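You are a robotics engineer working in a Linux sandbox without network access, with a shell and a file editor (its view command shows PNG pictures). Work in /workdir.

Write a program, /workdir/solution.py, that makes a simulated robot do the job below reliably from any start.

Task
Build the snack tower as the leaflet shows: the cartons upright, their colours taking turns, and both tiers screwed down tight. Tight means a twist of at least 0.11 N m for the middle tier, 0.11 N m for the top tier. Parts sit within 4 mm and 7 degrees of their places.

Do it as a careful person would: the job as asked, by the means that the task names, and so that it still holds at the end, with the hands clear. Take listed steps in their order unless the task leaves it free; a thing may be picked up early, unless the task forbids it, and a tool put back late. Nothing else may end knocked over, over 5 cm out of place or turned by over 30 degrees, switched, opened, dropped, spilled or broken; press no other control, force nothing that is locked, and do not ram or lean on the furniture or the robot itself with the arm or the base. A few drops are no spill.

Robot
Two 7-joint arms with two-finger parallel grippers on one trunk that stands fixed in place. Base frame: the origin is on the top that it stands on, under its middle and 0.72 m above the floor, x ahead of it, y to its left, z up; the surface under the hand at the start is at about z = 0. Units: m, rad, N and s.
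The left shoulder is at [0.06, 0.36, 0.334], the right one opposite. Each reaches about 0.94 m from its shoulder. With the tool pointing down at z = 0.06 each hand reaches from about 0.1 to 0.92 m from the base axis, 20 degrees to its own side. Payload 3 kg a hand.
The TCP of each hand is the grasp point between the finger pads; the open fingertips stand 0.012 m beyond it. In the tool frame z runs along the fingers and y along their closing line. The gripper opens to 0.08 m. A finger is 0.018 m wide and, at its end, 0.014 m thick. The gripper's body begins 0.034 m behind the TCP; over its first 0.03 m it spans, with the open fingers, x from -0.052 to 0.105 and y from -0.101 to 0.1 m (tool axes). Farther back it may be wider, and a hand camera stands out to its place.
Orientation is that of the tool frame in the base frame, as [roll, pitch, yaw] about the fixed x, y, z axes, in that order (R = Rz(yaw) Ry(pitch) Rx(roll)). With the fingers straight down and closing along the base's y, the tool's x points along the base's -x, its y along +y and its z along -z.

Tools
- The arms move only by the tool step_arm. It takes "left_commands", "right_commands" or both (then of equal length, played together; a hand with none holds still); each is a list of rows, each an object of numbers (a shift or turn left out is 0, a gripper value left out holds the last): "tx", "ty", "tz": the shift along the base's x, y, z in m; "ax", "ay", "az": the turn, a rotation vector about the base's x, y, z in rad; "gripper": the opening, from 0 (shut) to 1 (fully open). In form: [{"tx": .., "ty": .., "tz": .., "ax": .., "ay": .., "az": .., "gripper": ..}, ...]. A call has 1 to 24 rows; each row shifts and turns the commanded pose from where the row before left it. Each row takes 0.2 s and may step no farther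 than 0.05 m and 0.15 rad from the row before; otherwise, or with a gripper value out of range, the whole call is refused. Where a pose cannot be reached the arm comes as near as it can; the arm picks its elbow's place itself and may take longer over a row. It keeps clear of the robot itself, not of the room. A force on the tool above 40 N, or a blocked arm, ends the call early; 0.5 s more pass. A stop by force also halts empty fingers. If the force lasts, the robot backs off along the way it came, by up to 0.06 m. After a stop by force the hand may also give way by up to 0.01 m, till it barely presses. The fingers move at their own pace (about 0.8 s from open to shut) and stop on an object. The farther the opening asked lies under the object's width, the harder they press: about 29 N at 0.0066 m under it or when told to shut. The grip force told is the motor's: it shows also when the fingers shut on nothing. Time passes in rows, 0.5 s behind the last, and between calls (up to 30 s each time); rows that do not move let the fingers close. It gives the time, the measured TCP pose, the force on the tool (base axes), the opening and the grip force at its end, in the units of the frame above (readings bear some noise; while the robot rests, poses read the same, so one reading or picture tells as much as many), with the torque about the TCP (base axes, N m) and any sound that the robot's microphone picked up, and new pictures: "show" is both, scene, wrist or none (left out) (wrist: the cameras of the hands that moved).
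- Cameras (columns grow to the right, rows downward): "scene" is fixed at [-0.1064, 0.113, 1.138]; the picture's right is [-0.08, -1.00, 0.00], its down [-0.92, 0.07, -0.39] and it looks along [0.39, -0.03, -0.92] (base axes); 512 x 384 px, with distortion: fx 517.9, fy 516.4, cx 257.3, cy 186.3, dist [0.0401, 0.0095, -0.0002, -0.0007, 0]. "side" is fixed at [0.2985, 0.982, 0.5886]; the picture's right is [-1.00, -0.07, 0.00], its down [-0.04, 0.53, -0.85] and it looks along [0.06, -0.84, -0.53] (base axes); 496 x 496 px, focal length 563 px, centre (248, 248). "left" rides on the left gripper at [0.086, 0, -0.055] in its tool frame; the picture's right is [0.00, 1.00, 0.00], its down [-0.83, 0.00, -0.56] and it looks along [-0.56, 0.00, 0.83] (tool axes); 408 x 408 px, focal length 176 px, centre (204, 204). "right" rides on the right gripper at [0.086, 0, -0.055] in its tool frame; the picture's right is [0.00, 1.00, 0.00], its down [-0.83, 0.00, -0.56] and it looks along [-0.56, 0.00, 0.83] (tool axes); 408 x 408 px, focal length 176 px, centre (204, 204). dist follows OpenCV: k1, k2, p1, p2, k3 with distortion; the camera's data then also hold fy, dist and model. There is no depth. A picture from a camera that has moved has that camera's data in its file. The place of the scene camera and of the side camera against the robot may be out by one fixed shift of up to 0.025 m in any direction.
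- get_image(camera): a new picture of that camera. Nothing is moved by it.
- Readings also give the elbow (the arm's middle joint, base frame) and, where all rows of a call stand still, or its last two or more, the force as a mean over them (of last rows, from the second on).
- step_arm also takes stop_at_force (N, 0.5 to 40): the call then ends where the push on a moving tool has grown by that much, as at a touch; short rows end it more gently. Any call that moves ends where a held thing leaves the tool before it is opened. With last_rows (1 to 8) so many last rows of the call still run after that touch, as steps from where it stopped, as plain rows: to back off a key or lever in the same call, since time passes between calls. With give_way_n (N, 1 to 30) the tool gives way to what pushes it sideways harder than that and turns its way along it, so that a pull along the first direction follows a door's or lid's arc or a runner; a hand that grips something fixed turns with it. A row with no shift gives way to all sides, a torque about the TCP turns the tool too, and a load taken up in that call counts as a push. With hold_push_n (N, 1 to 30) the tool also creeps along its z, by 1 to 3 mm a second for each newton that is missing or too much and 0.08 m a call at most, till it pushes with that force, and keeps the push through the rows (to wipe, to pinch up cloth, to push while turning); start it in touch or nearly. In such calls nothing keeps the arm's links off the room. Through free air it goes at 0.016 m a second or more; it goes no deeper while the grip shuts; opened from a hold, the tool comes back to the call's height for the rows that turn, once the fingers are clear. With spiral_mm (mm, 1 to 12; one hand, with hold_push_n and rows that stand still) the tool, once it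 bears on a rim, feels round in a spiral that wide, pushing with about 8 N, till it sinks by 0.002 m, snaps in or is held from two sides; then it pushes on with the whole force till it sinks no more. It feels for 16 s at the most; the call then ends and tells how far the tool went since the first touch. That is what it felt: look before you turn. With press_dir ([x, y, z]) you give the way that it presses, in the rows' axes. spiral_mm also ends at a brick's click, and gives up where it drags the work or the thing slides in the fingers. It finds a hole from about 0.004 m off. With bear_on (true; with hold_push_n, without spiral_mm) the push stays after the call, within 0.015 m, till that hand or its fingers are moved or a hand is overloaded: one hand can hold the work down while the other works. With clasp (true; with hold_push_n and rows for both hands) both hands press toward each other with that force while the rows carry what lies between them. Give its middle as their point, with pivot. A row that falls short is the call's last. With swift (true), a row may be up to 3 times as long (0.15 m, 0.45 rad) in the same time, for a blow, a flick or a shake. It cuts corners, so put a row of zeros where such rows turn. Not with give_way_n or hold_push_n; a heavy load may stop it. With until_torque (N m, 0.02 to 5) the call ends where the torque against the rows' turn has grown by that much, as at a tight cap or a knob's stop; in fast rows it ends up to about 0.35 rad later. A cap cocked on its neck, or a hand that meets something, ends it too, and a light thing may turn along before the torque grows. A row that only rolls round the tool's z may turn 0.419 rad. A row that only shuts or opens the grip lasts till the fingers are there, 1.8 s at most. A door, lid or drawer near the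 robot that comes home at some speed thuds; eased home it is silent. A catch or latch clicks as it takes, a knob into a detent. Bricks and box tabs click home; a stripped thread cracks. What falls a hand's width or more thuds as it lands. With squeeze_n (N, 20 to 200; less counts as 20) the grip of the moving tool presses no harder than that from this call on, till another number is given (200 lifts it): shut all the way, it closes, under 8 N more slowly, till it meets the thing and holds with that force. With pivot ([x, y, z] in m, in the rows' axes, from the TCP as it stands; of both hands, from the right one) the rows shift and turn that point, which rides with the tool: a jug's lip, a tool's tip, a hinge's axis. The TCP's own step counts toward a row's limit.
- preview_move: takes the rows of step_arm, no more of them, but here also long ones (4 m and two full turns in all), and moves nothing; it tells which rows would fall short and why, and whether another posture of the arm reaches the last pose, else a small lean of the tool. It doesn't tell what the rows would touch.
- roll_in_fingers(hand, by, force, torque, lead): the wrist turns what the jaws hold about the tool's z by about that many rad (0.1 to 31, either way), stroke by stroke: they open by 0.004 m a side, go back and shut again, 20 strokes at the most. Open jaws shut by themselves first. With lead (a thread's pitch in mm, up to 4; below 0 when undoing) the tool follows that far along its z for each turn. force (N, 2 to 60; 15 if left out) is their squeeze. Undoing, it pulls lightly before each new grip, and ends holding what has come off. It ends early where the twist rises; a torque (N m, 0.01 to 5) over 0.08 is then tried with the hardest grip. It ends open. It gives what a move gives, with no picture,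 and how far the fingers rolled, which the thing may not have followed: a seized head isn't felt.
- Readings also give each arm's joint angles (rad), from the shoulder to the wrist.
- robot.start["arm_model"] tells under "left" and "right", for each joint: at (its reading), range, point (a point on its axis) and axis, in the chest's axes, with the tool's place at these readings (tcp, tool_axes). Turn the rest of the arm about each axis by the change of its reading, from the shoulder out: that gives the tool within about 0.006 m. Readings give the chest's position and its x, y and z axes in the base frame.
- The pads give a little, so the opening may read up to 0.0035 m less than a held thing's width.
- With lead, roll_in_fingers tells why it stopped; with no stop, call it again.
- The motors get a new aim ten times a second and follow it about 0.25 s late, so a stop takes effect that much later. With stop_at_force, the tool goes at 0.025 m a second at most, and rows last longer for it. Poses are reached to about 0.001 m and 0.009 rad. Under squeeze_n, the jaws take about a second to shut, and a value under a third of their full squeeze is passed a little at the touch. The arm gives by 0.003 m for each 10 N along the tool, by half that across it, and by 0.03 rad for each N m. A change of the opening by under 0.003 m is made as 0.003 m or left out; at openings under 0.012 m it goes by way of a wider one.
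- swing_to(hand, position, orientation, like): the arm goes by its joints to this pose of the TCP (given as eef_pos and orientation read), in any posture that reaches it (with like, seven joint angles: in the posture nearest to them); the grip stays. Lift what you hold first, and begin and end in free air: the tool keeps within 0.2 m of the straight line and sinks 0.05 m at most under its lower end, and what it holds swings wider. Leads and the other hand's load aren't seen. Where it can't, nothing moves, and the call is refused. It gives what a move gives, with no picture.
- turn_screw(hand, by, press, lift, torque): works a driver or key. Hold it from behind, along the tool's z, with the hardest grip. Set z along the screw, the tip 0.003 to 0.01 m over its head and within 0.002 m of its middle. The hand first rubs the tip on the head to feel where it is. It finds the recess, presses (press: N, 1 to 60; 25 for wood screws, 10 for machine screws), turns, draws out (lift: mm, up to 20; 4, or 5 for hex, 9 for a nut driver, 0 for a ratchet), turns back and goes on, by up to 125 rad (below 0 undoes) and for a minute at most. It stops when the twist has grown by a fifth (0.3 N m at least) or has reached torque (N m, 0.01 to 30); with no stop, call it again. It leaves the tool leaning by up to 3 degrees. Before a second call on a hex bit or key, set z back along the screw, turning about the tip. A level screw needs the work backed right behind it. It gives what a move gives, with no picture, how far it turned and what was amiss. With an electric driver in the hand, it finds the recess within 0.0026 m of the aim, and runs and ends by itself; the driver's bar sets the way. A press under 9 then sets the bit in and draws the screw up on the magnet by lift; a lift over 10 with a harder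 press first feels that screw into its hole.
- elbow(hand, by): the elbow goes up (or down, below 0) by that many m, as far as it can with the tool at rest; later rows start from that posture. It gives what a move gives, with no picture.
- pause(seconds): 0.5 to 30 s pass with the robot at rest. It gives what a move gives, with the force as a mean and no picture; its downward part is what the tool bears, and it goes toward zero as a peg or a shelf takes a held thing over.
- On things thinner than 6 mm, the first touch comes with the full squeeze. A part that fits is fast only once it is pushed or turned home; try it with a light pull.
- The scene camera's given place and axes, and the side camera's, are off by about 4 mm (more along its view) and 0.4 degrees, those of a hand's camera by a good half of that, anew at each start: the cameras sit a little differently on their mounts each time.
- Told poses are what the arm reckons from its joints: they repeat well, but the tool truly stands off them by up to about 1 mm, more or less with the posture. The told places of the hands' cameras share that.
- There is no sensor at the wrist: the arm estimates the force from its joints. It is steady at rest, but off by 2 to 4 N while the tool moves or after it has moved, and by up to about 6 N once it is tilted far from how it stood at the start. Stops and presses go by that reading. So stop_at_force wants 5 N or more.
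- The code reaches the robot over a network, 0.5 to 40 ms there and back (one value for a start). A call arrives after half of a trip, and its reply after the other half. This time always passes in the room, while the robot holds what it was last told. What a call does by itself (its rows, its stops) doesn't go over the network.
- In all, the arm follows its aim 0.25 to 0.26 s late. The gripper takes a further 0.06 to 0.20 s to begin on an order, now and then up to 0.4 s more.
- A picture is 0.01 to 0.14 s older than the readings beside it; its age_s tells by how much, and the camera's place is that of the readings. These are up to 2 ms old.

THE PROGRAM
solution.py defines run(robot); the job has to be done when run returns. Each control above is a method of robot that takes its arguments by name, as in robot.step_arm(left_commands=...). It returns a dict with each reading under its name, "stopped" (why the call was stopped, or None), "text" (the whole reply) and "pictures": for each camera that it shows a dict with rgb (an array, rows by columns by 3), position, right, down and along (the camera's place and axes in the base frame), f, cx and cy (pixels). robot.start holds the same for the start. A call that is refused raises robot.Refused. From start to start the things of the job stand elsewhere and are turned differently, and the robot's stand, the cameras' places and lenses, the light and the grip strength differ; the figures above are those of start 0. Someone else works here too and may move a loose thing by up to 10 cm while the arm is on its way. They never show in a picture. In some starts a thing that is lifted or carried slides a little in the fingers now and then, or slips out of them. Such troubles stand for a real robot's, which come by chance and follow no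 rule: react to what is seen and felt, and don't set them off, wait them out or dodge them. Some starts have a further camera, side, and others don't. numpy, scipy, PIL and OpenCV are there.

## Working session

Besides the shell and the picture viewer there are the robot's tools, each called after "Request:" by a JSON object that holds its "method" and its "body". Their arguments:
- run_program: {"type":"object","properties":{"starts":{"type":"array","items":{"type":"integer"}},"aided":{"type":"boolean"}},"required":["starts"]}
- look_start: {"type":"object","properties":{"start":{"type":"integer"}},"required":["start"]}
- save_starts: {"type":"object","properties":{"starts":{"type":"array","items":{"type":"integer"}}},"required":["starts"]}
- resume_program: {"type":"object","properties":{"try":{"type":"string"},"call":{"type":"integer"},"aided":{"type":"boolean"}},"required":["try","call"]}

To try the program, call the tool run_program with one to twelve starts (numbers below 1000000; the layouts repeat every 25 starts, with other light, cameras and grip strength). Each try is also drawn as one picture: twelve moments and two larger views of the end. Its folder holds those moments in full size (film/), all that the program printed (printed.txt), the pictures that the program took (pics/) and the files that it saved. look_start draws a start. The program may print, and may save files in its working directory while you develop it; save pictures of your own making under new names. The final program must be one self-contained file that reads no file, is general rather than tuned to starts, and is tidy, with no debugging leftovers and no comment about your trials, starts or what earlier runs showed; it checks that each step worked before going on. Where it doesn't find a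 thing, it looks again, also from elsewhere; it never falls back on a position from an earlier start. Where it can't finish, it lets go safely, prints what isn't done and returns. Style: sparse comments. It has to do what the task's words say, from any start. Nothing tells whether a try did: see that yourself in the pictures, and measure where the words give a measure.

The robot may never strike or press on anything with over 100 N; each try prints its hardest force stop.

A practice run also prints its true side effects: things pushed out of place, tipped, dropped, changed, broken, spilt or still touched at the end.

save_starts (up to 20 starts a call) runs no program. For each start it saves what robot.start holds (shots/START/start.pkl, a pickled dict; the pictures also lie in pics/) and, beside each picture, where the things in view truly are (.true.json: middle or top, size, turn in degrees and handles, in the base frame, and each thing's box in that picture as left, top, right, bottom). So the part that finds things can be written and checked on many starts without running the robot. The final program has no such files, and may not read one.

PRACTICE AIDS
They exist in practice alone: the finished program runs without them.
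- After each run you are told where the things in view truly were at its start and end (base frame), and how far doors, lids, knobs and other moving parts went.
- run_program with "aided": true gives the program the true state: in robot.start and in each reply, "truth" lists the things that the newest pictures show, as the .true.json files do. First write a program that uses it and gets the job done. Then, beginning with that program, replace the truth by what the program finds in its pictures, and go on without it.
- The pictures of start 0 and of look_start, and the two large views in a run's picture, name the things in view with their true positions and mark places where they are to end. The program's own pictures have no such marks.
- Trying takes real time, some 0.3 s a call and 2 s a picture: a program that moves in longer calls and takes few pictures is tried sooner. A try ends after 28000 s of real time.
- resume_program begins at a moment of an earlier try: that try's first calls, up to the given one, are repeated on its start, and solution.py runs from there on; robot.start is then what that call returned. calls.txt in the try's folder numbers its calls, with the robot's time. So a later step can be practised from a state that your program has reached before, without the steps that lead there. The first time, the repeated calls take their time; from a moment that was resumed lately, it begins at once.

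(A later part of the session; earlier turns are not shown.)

```bash
cd /workdir; export OMP_NUM_THREADS=1; sed -n 140,365p runs/043_start702/calls.txt | cut -c1-170; cat pv.py; cat rec.py
```

```text
140 222.0 s step_arm
141 223.2 s step_arm
142 224.4 s swing_to
143 224.4 s get_image
144 227.9 s swing_to
145 231.3 s swing_to
146 231.4 s get_image
147 236.2 s step_arm
148 236.2 s get_image
149 237.8 s step_arm
150 240.2 s step_arm
151 240.2 s get_image
152 241.8 s step_arm
153 242.9 s step_arm
154 244.0 s swing_to
155 244.0 s get_image
156 246.6 s swing_to
157 248.8 s swing_to
158 252.2 s swing_to
159 253.4 s step_arm
160 253.4 s get_image
161 257.9 s step_arm
162 257.9 s get_image
163 260.7 s step_arm
164 261.6 s step_arm
165 263.9 s step_arm
166 265.1 s step_arm
167 266.7 s swing_to
168 266.8 s get_image
169 269.6 s swing_to
170 272.1 s swing_to
171 274.6 s swing_to
172 276.0 s swing_to
173 276.0 s get_image
174 281.0 s step_arm
175 281.0 s get_image
176 283.8 s step_arm
177 285.7 s step_arm
178 286.9 s step_arm
179 288.2 s step_arm
180 288.2 s get_image
181 290.8 s swing_to
182 293.3 s swing_to
183 295.7 s swing_to
184 299.2 s swing_to
185 299.2 s get_image
186 303.4 s swing_to
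187 303.5 s get_image
188 308.6 s swing_to
189 308.6 s get_image
190 312.0 s swing_to
191 316.2 s swing_to
192 317.7 s step_arm
193 317.8 s get_image
194 323.0 s swing_to
195 323.9 s step_arm
196 324.0 s get_image
197 326.4 s swing_to
198 326.4 s get_image
199 329.4 s swing_to
200 329.4 s get_image
201 334.2 s swing_to
202 334.2 s get_image
203 340.1 s swing_to
204 341.0 s step_arm
205 341.0 s get_image
206 345.5 s step_arm
207 345.5 s get_image
208 348.3 s step_arm
209 349.5 s step_arm
210 350.6 s step_arm
211 351.6 s swing_to
212 351.7 s get_image
213 356.5 s swing_to
214 356.6 s get_image
215 363.3 s swing_to
216 363.3 s get_image
217 370.0 s swing_to
218 370.1 s get_image
219 373.2 s swing_to
220 373.3 s get_image
221 375.1 s swing_to
222 375.1 s get_image
223 379.7 s swing_to
224 379.8 s get_image
225 383.9 s step_arm
226 384.0 s get_image
227 385.4 s step_arm
228 386.7 s step_arm
229 386.8 s get_image
230 387.7 s step_arm
231 388.9 s step_arm
232 390.0 s swing_to
233 390.0 s get_image
234 395.7 s swing_to
235 396.6 s step_arm
236 396.7 s get_image
237 401.1 s step_arm
238 401.1 s get_image
239 403.9 s step_arm
240 405.4 s step_arm
241 406.6 s step_arm
242 407.7 s swing_to
243 407.7 s get_image
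244 412.9 s swing_to
245 412.9 s get_image
246 417.7 s step_arm
247 417.7 s get_image
248 419.1 s step_arm
249 420.4 s step_arm
250 420.4 s get_image
251 421.4 s step_arm
252 422.6 s step_arm
253 423.7 s swing_to
254 423.7 s get_image
255 426.3 s swing_to
256 428.5 s swing_to
257 429.4 s step_arm
258 429.5 s get_image
259 432.6 s swing_to
260 433.5 s step_arm
261 433.5 s get_image
262 437.7 s step_arm
263 437.8 s get_image
264 439.0 s swing_to
265 441.8 s swing_to
266 441.8 s get_image
267 445.0 s swing_to
268 446.0 s step_arm
269 446.0 s get_image
270 450.4 s step_arm
271 450.5 s get_image
272 453.5 s step_arm
273 455.1 s step_arm
274 457.5 s step_arm
275 460.2 s step_arm
276 461.5 s swing_to
277 461.5 s get_image
278 466.3 s swing_to
279 466.4 s get_image
280 470.8 s step_arm
281 470.9 s get_image
282 472.3 s step_arm
283 473.6 s step_arm
284 473.6 s get_image
285 474.7 s step_arm
286 475.8 s step_arm
287 477.0 s swing_to
288 477.0 s get_image
289 480.1 s swing_to
290 481.9 s swing_to
291 482.8 s step_arm
292 482.9 s get_image
293 487.0 s step_arm
294 487.1 s get_image
295 490.2 s step_arm
296 491.8 s step_arm
297 492.9 s step_arm
298 494.0 s swing_to
299 494.0 s get_image
300 500.9 s swing_to
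301 500.9 s get_image
302 505.2 s step_arm
303 506.6 s swing_to
304 506.7 s get_image
305 507.7 s step_arm
306 509.8 s step_arm
307 509.9 s get_image
308 510.9 s step_arm
309 512.0 s step_arm
310 513.1 s swing_to
311 513.2 s get_image
312 517.1 s swing_to
313 520.9 s swing_to
314 521.8 s step_arm
315 521.8 s get_image
316 526.0 s step_arm
317 526.8 s step_arm
318 526.8 s get_image
319 528.9 s step_arm
320 530.4 s step_arm
321 531.5 s step_arm
322 532.6 s swing_to
323 537.9 s swing_to
324 538.0 s get_image
325 542.3 s swing_to
326 542.4 s get_image
327 544.3 s swing_to
328 544.3 s get_image
329 548.5 s step_arm
330 548.5 s get_image
331 550.6 s step_arm
332 552.1 s step_arm
333 553.2 s step_arm
334 554.3 s swing_to
335 557.6 s swing_to
336 557.7 s get_image
337 562.0 s swing_to
338 562.1 s get_image
339 566.0 s swing_to
340 569.5 s swing_to
341 569.5 s get_image
342 574.8 s swing_to
343 577.1 s swing_to
344 577.1 s get_image
345 581.5 s swing_to
346 581.6 s get_image
347 584.8 s swing_to
348 584.8 s get_image
349 588.4 s swing_to
350 588.4 s get_image
351 592.8 s swing_to
352 592.8 s get_image
353 596.3 s swing_to
354 596.4 s get_image
355 599.1 s swing_to
356 599.1 s get_image
357 603.5 s swing_to
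358 603.5 s get_image
359 608.5 s swing_to
360 608.5 s get_image
361 612.0 s swing_to
import sys,glob,cv2,numpy as np
run=sys.argv[1]; ims=[]
for n in sys.argv[2:]:
    f=glob.glob(f'/workdir/runs/{run}/pics/{int(n):03d}_*.png')[0]; im=cv2.imread(f); cv2.putText(im,n,(4,18),0,.6,(0,255,255),2); ims.append(im)
c=4 if len(ims)>6 else 3
while len(ims)%c: ims.append(0*ims[0])
cv2.imwrite('/workdir/v/a.png',np.vstack([np.hstack(ims[i:i+c]) for i in range(0,len(ims),c)]))
from dev import *
import json
def pic(run,n):
    f=glob.glob(f'/workdir/runs/{run}/pics/{n:03d}_*.json')[0]; d=json.load(open(f)); d['rgb']=cv2.imread(f[:-4]+'png')[...,::-1].copy(); d['hand']=f.split('_')[-1][:-5]; return d
def pview(run,n,w,skew):
    p=pic(run,n); v=View(p,join(),skew[p['hand']]); v.blockers=join(moved(grown(hand_solids(w)[:6],.002),v.tool),BARE_FEET); v.n=n; v.hand=p['hand']; return v
def first_scene(run):
    ns=sorted(int(os.path.basename(f)[:3]) for f in glob.glob(f'/workdir/runs/{run}/pics/*.json'))[4:]
    ns=[n for n in sorted(set(int(os.path.basename(f).split('_')[0]) for f in glob.glob(f'/workdir/runs/{run}/pics/*.json'))) if n][:12]
    skew={h:camera_skew([pic(run,n) for n in ns if pic(run,n)['hand']==h],.08) for h in HANDS}
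    V=[pview(run,n,.08,skew) for n in ns]; sc=Scene(); sc.find_missing(V)
    small=[t for t in sc.things if t.shape.radius<.15]
    for h in HANDS*2:
        W=[v for v in V if v.hand==h]; skew[h]=inv(MOUNT)@camera_twist(small,W)@MOUNT@skew[h]
        for v in W: v.T=v.tool@MOUNT@skew[h]
    for t in small: sc.refine(t)
    sc.find_missing(V); sc.far_edge=find_wall(V,sc.solids()); return sc,skew
```

```bash
cd /workdir; sed -n 285,335p src/s7_scene.py; ls runs/043_start702/pics | grep png | tr '\n' ' '
```

```text
            grasps = np.array([squared_up(grasp) for grasp in grasps])
        return Station(thing.kind, grasps, poses, self.obstacles(thing, *without), plays, costs, self.mishaps)

    def source(self, thing, T=None, without=()):
        T = thing.T if T is None else T
        if thing.kind == 'lollipop':
            return self.station(thing, lollipop_grasps(T, self.ground, self.solids(thing, *without)),
                                T[None], PICK_PLAY, without=without)
        return self.station(thing, GRASPS[thing.kind], alike(thing.kind, T), PICK_PLAY, without=without)

    def grasp_cost(self, thing, T=None, without=(), most=7):
        source = self.source(thing, T, without)
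        move = best_move(thing, source, source, most)
        return move.cost if move else np.inf

    def to_seat(self, thing, source, most=np.inf):
        seats = self.free_seats(thing.kind)
        seats = seats[clearance(moved(thing.shape.solids, seats), self.solids(thing, *self.tower())) > 0.001]
        if STEP_OF[thing.kind] is not self.step() or not len(seats):
            return None
        G, poses = source.grasps['T'], alike(thing.kind, raised(seats, STEP_OF[thing.kind].release))
        if thing.kind in TIERS:
            costs = np.where(G[:, 2, 2] < -0.997, 0, np.inf)
        elif thing.kind == 'lollipop':
            # A hand keeps to its own side and begins with the far hole.
            leftward = poses[:, 1, :3] @ G[:, :3, 2].T + 100 * (poses[:, 1, 3:] - poses[:, 1, 3].mean())
            costs = np.where(unsure(source.grasps), np.inf, [leftward - leftward.min(), leftward.max() - leftward])
        else:
            # The foot has to show in the hand's camera.
            costs = 2 * np.maximum(G[:, 2, 0], 0) + np.where(G[:, 2, 0] > 0.6, np.inf, 0)
        move = best_move(thing, source, self.station(thing, source.grasps, poses, PUT_PLAY, costs), most)
        return move and move._replace(purpose='seat')

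    def regrip(self, tier):
        grasps = GRASPS[tier.kind][GRASPS[tier.kind]['T'][:, 2, 2] < -0.997]
        station = self.station(tier, grasps, alike(tier.kind, tier.T), PICK_PLAY)
        move = best_move(tier, station, station)
        return move and move._replace(purpose='tighten')

    def free_spots(self, thing, count=7):
        span = 0.05 if thing.kind == 'lollipop' else thing.shape.radius
        spots = np.stack(mesh(np.arange(0.22, 0.6, 0.02),
                              self.left_edge() - np.arange(0.12, TABLE_WIDTH - 0.15, 0.02), [0]), 1)
        heights = self.ground(spots[:, None] + (span + 0.004) * around(12)[:, :3, 0])
        spots = (spots + heights[:, :1] * UP)[np.ptp(heights, axis=1) == 0]
        others = self.obstacles(thing, *self.of('parts board', 'carton board', 'side table'))[1:]
        room = clearance(moved(drum(span, 0, 0.12), at(*spots.T)), others, 0.09)
        radius = np.min([norm((spots - pos(T))[:, :2]) for T in SHOULDER.values()], 0)
        costs = 15 * (0.09 - room) + norm(spots - pos(thing.T)) + 10 * np.maximum(0.33 - radius, 0)
        costs, chosen = costs + 50 * (room < 0.005), []
        for k in np.argsort(costs):
000_left.png 000_right.png 000_scene.png 000_side.png 002_left.png 003_right.png 005_left.png 006_right.png 009_left.png 010_right.png 012_left.png 013_right.png 015_left.png 016_right.png 019_left.png 020_right.png 027_right.png 030_right.png 036_right.png 039_right.png 041_right.png 045_right.png 050_right.png 055_left.png 057_left.png 063_left.png 068_left.png 071_left.png 074_left.png 079_left.png 082_left.png 087_right.png 089_right.png 095_right.png 098_right.png 100_right.png 104_right.png 108_right.png 112_right.png 114_right.png 120_right.png 122_right.png 126_right.png 129_right.png 133_right.png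 138_left.png 140_left.png 146_left.png 149_left.png 152_left.png 155_left.png 159_left.png 163_left.png 165_left.png 171_left.png 174_left.png 177_left.png 180_left.png 184_left.png 190_right.png 192_right.png 199_right.png 204_right.png 207_right.png 212_right.png 218_right.png 220_right.png 222_right.png 227_left.png 230_left.png 232_left.png 234_left.png 237_left.png 240_left.png 242_left.png 247_left.png 250_left.png 252_left.png 254_left.png 256_left.png 258_left.png 261_left.png 263_left.png 266_left.png 270_left.png 273_left.png 276_left.png 281_left.png 283_left.png 285_left.png 288_left.png 293_left.png 297_right.png 300_right.png 302_right.png 305_right.png 309_right.png 311_right.png 317_right.png 319_right.png 322_right.png 325_right.png 329_right.png 333_left.png 335_left.png 340_left.png 343_left.png 346_left.png 349_left.png 353_left.png 357_right.png 360_right.png 367_right.png 369_right.png 371_right.png 373_right.png 380_right.png 382_right.png 385_right.png 388_right.png 390_right.png 392_right.png 395_right.png 397_right.png 399_right.png 401_right.png 403_right.png 405_right.png 
```

```bash
cd /workdir; python pv.py 043_start702 184 190 212 218 220 222 227 230 232 234 237 240
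```

```text
(no output)
```

View /workdir/v/a.png

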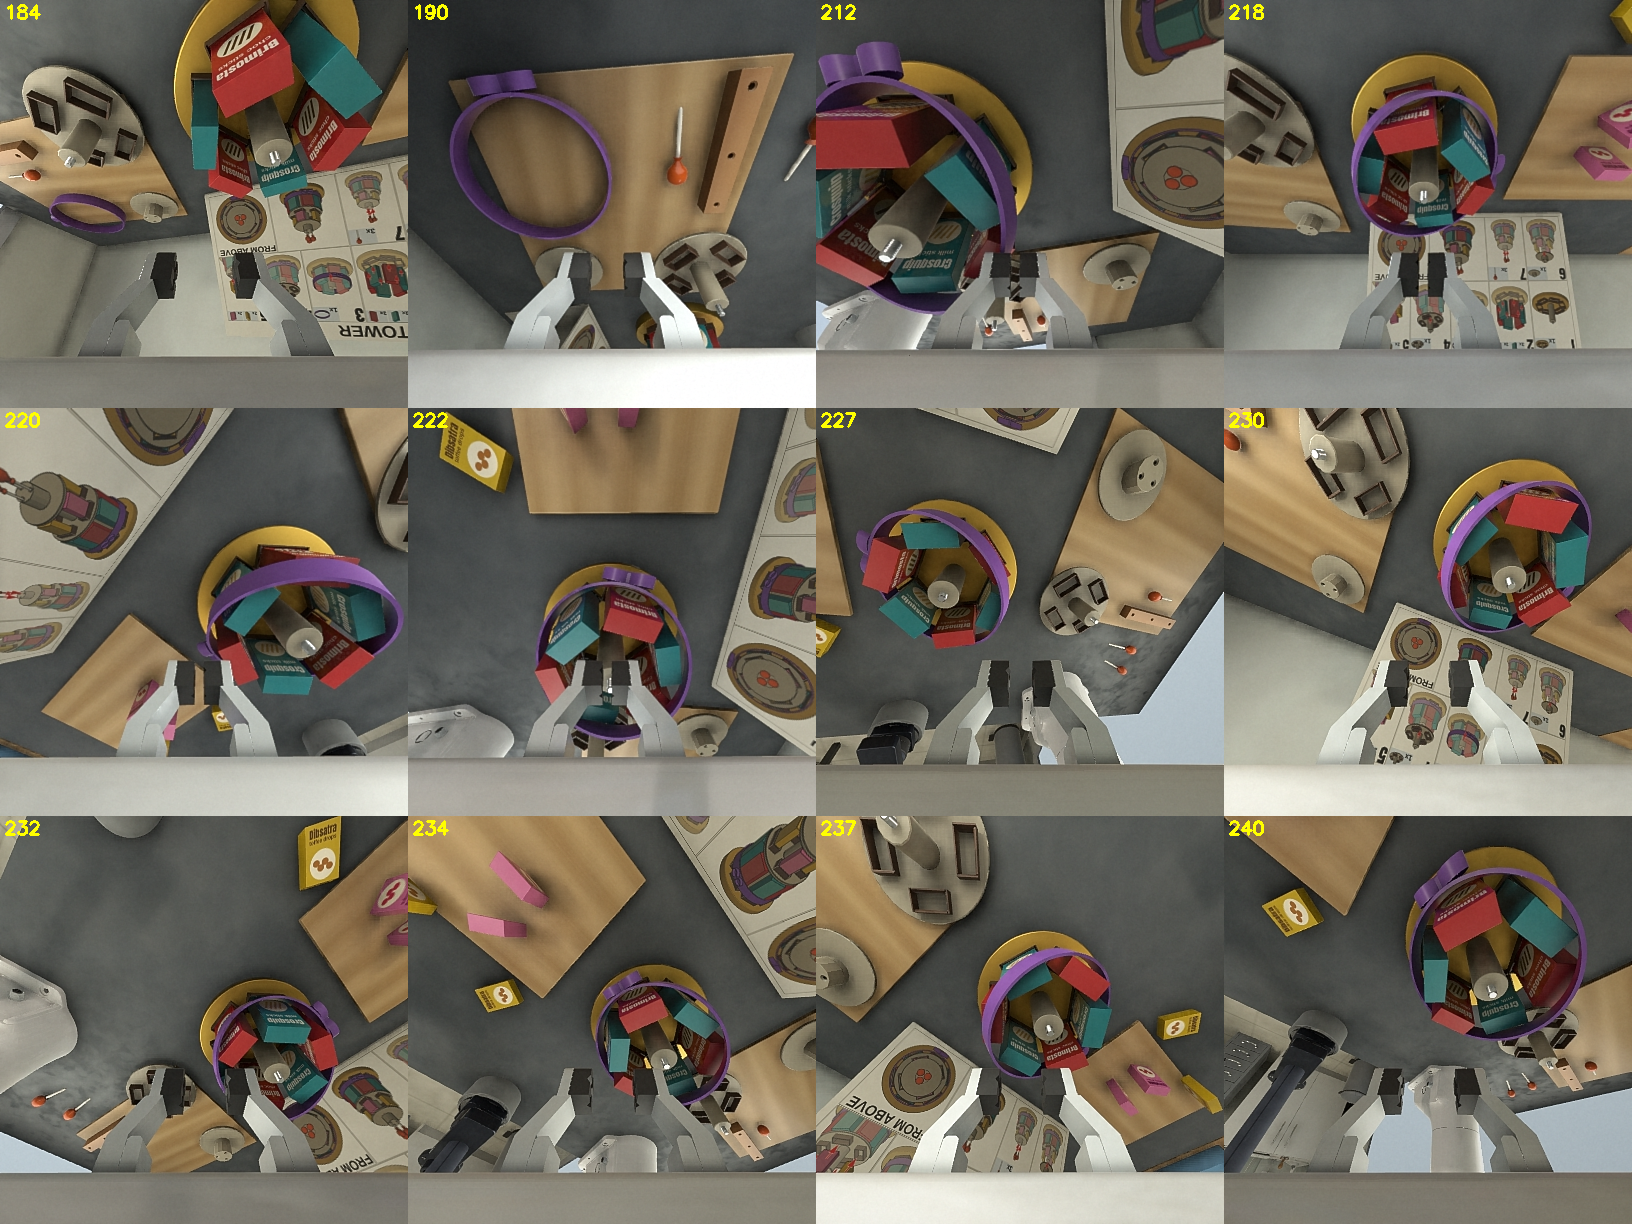

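```bash
cd /workdir; python pv.py 043_start702 242 247 250 252 254 261 263 266 270 273 276 281; cp v/a.png v/a1.png; python pv.py 043_start702 283 285 288 293 297 300 302 305 309 311 317 319; cp v/a.png v/a2.png; python pv.py 043_start702 322 325 329 333 335 340 343 346 349 353 357 360; cp v/a.png v/a3.png; python pv.py 043_start702 367 369 371 373 380 382 385 388 390 395 399 405; cp v/a.png v/a4.png; grep -n "^BIG\|POCKET\|^SMALL" src/s2_models.py | head
```

```text
107:BIG, SMALL = np.array([0.048, 0.022, 0.088]), np.array([0.038, 0.017, 0.056])
110:BASE_POCKETS = around(6) @ at(0, 0.061, 0.020)
111:MIDDLE_POCKETS = around(4) @ at(0, 0.048, 0.0045)
112:POCKET_DEPTH, HOLE_DEPTH = 0.012, 0.020
121:                       box(BASE_POCKETS @ at(z=0.0055), (0.0548, 0.0283, 0.011), 'brown'),
124:                         box(MIDDLE_POCKETS @ at(z=0.0059), (0.0451, 0.024, 0.0118), 'brown'),
```

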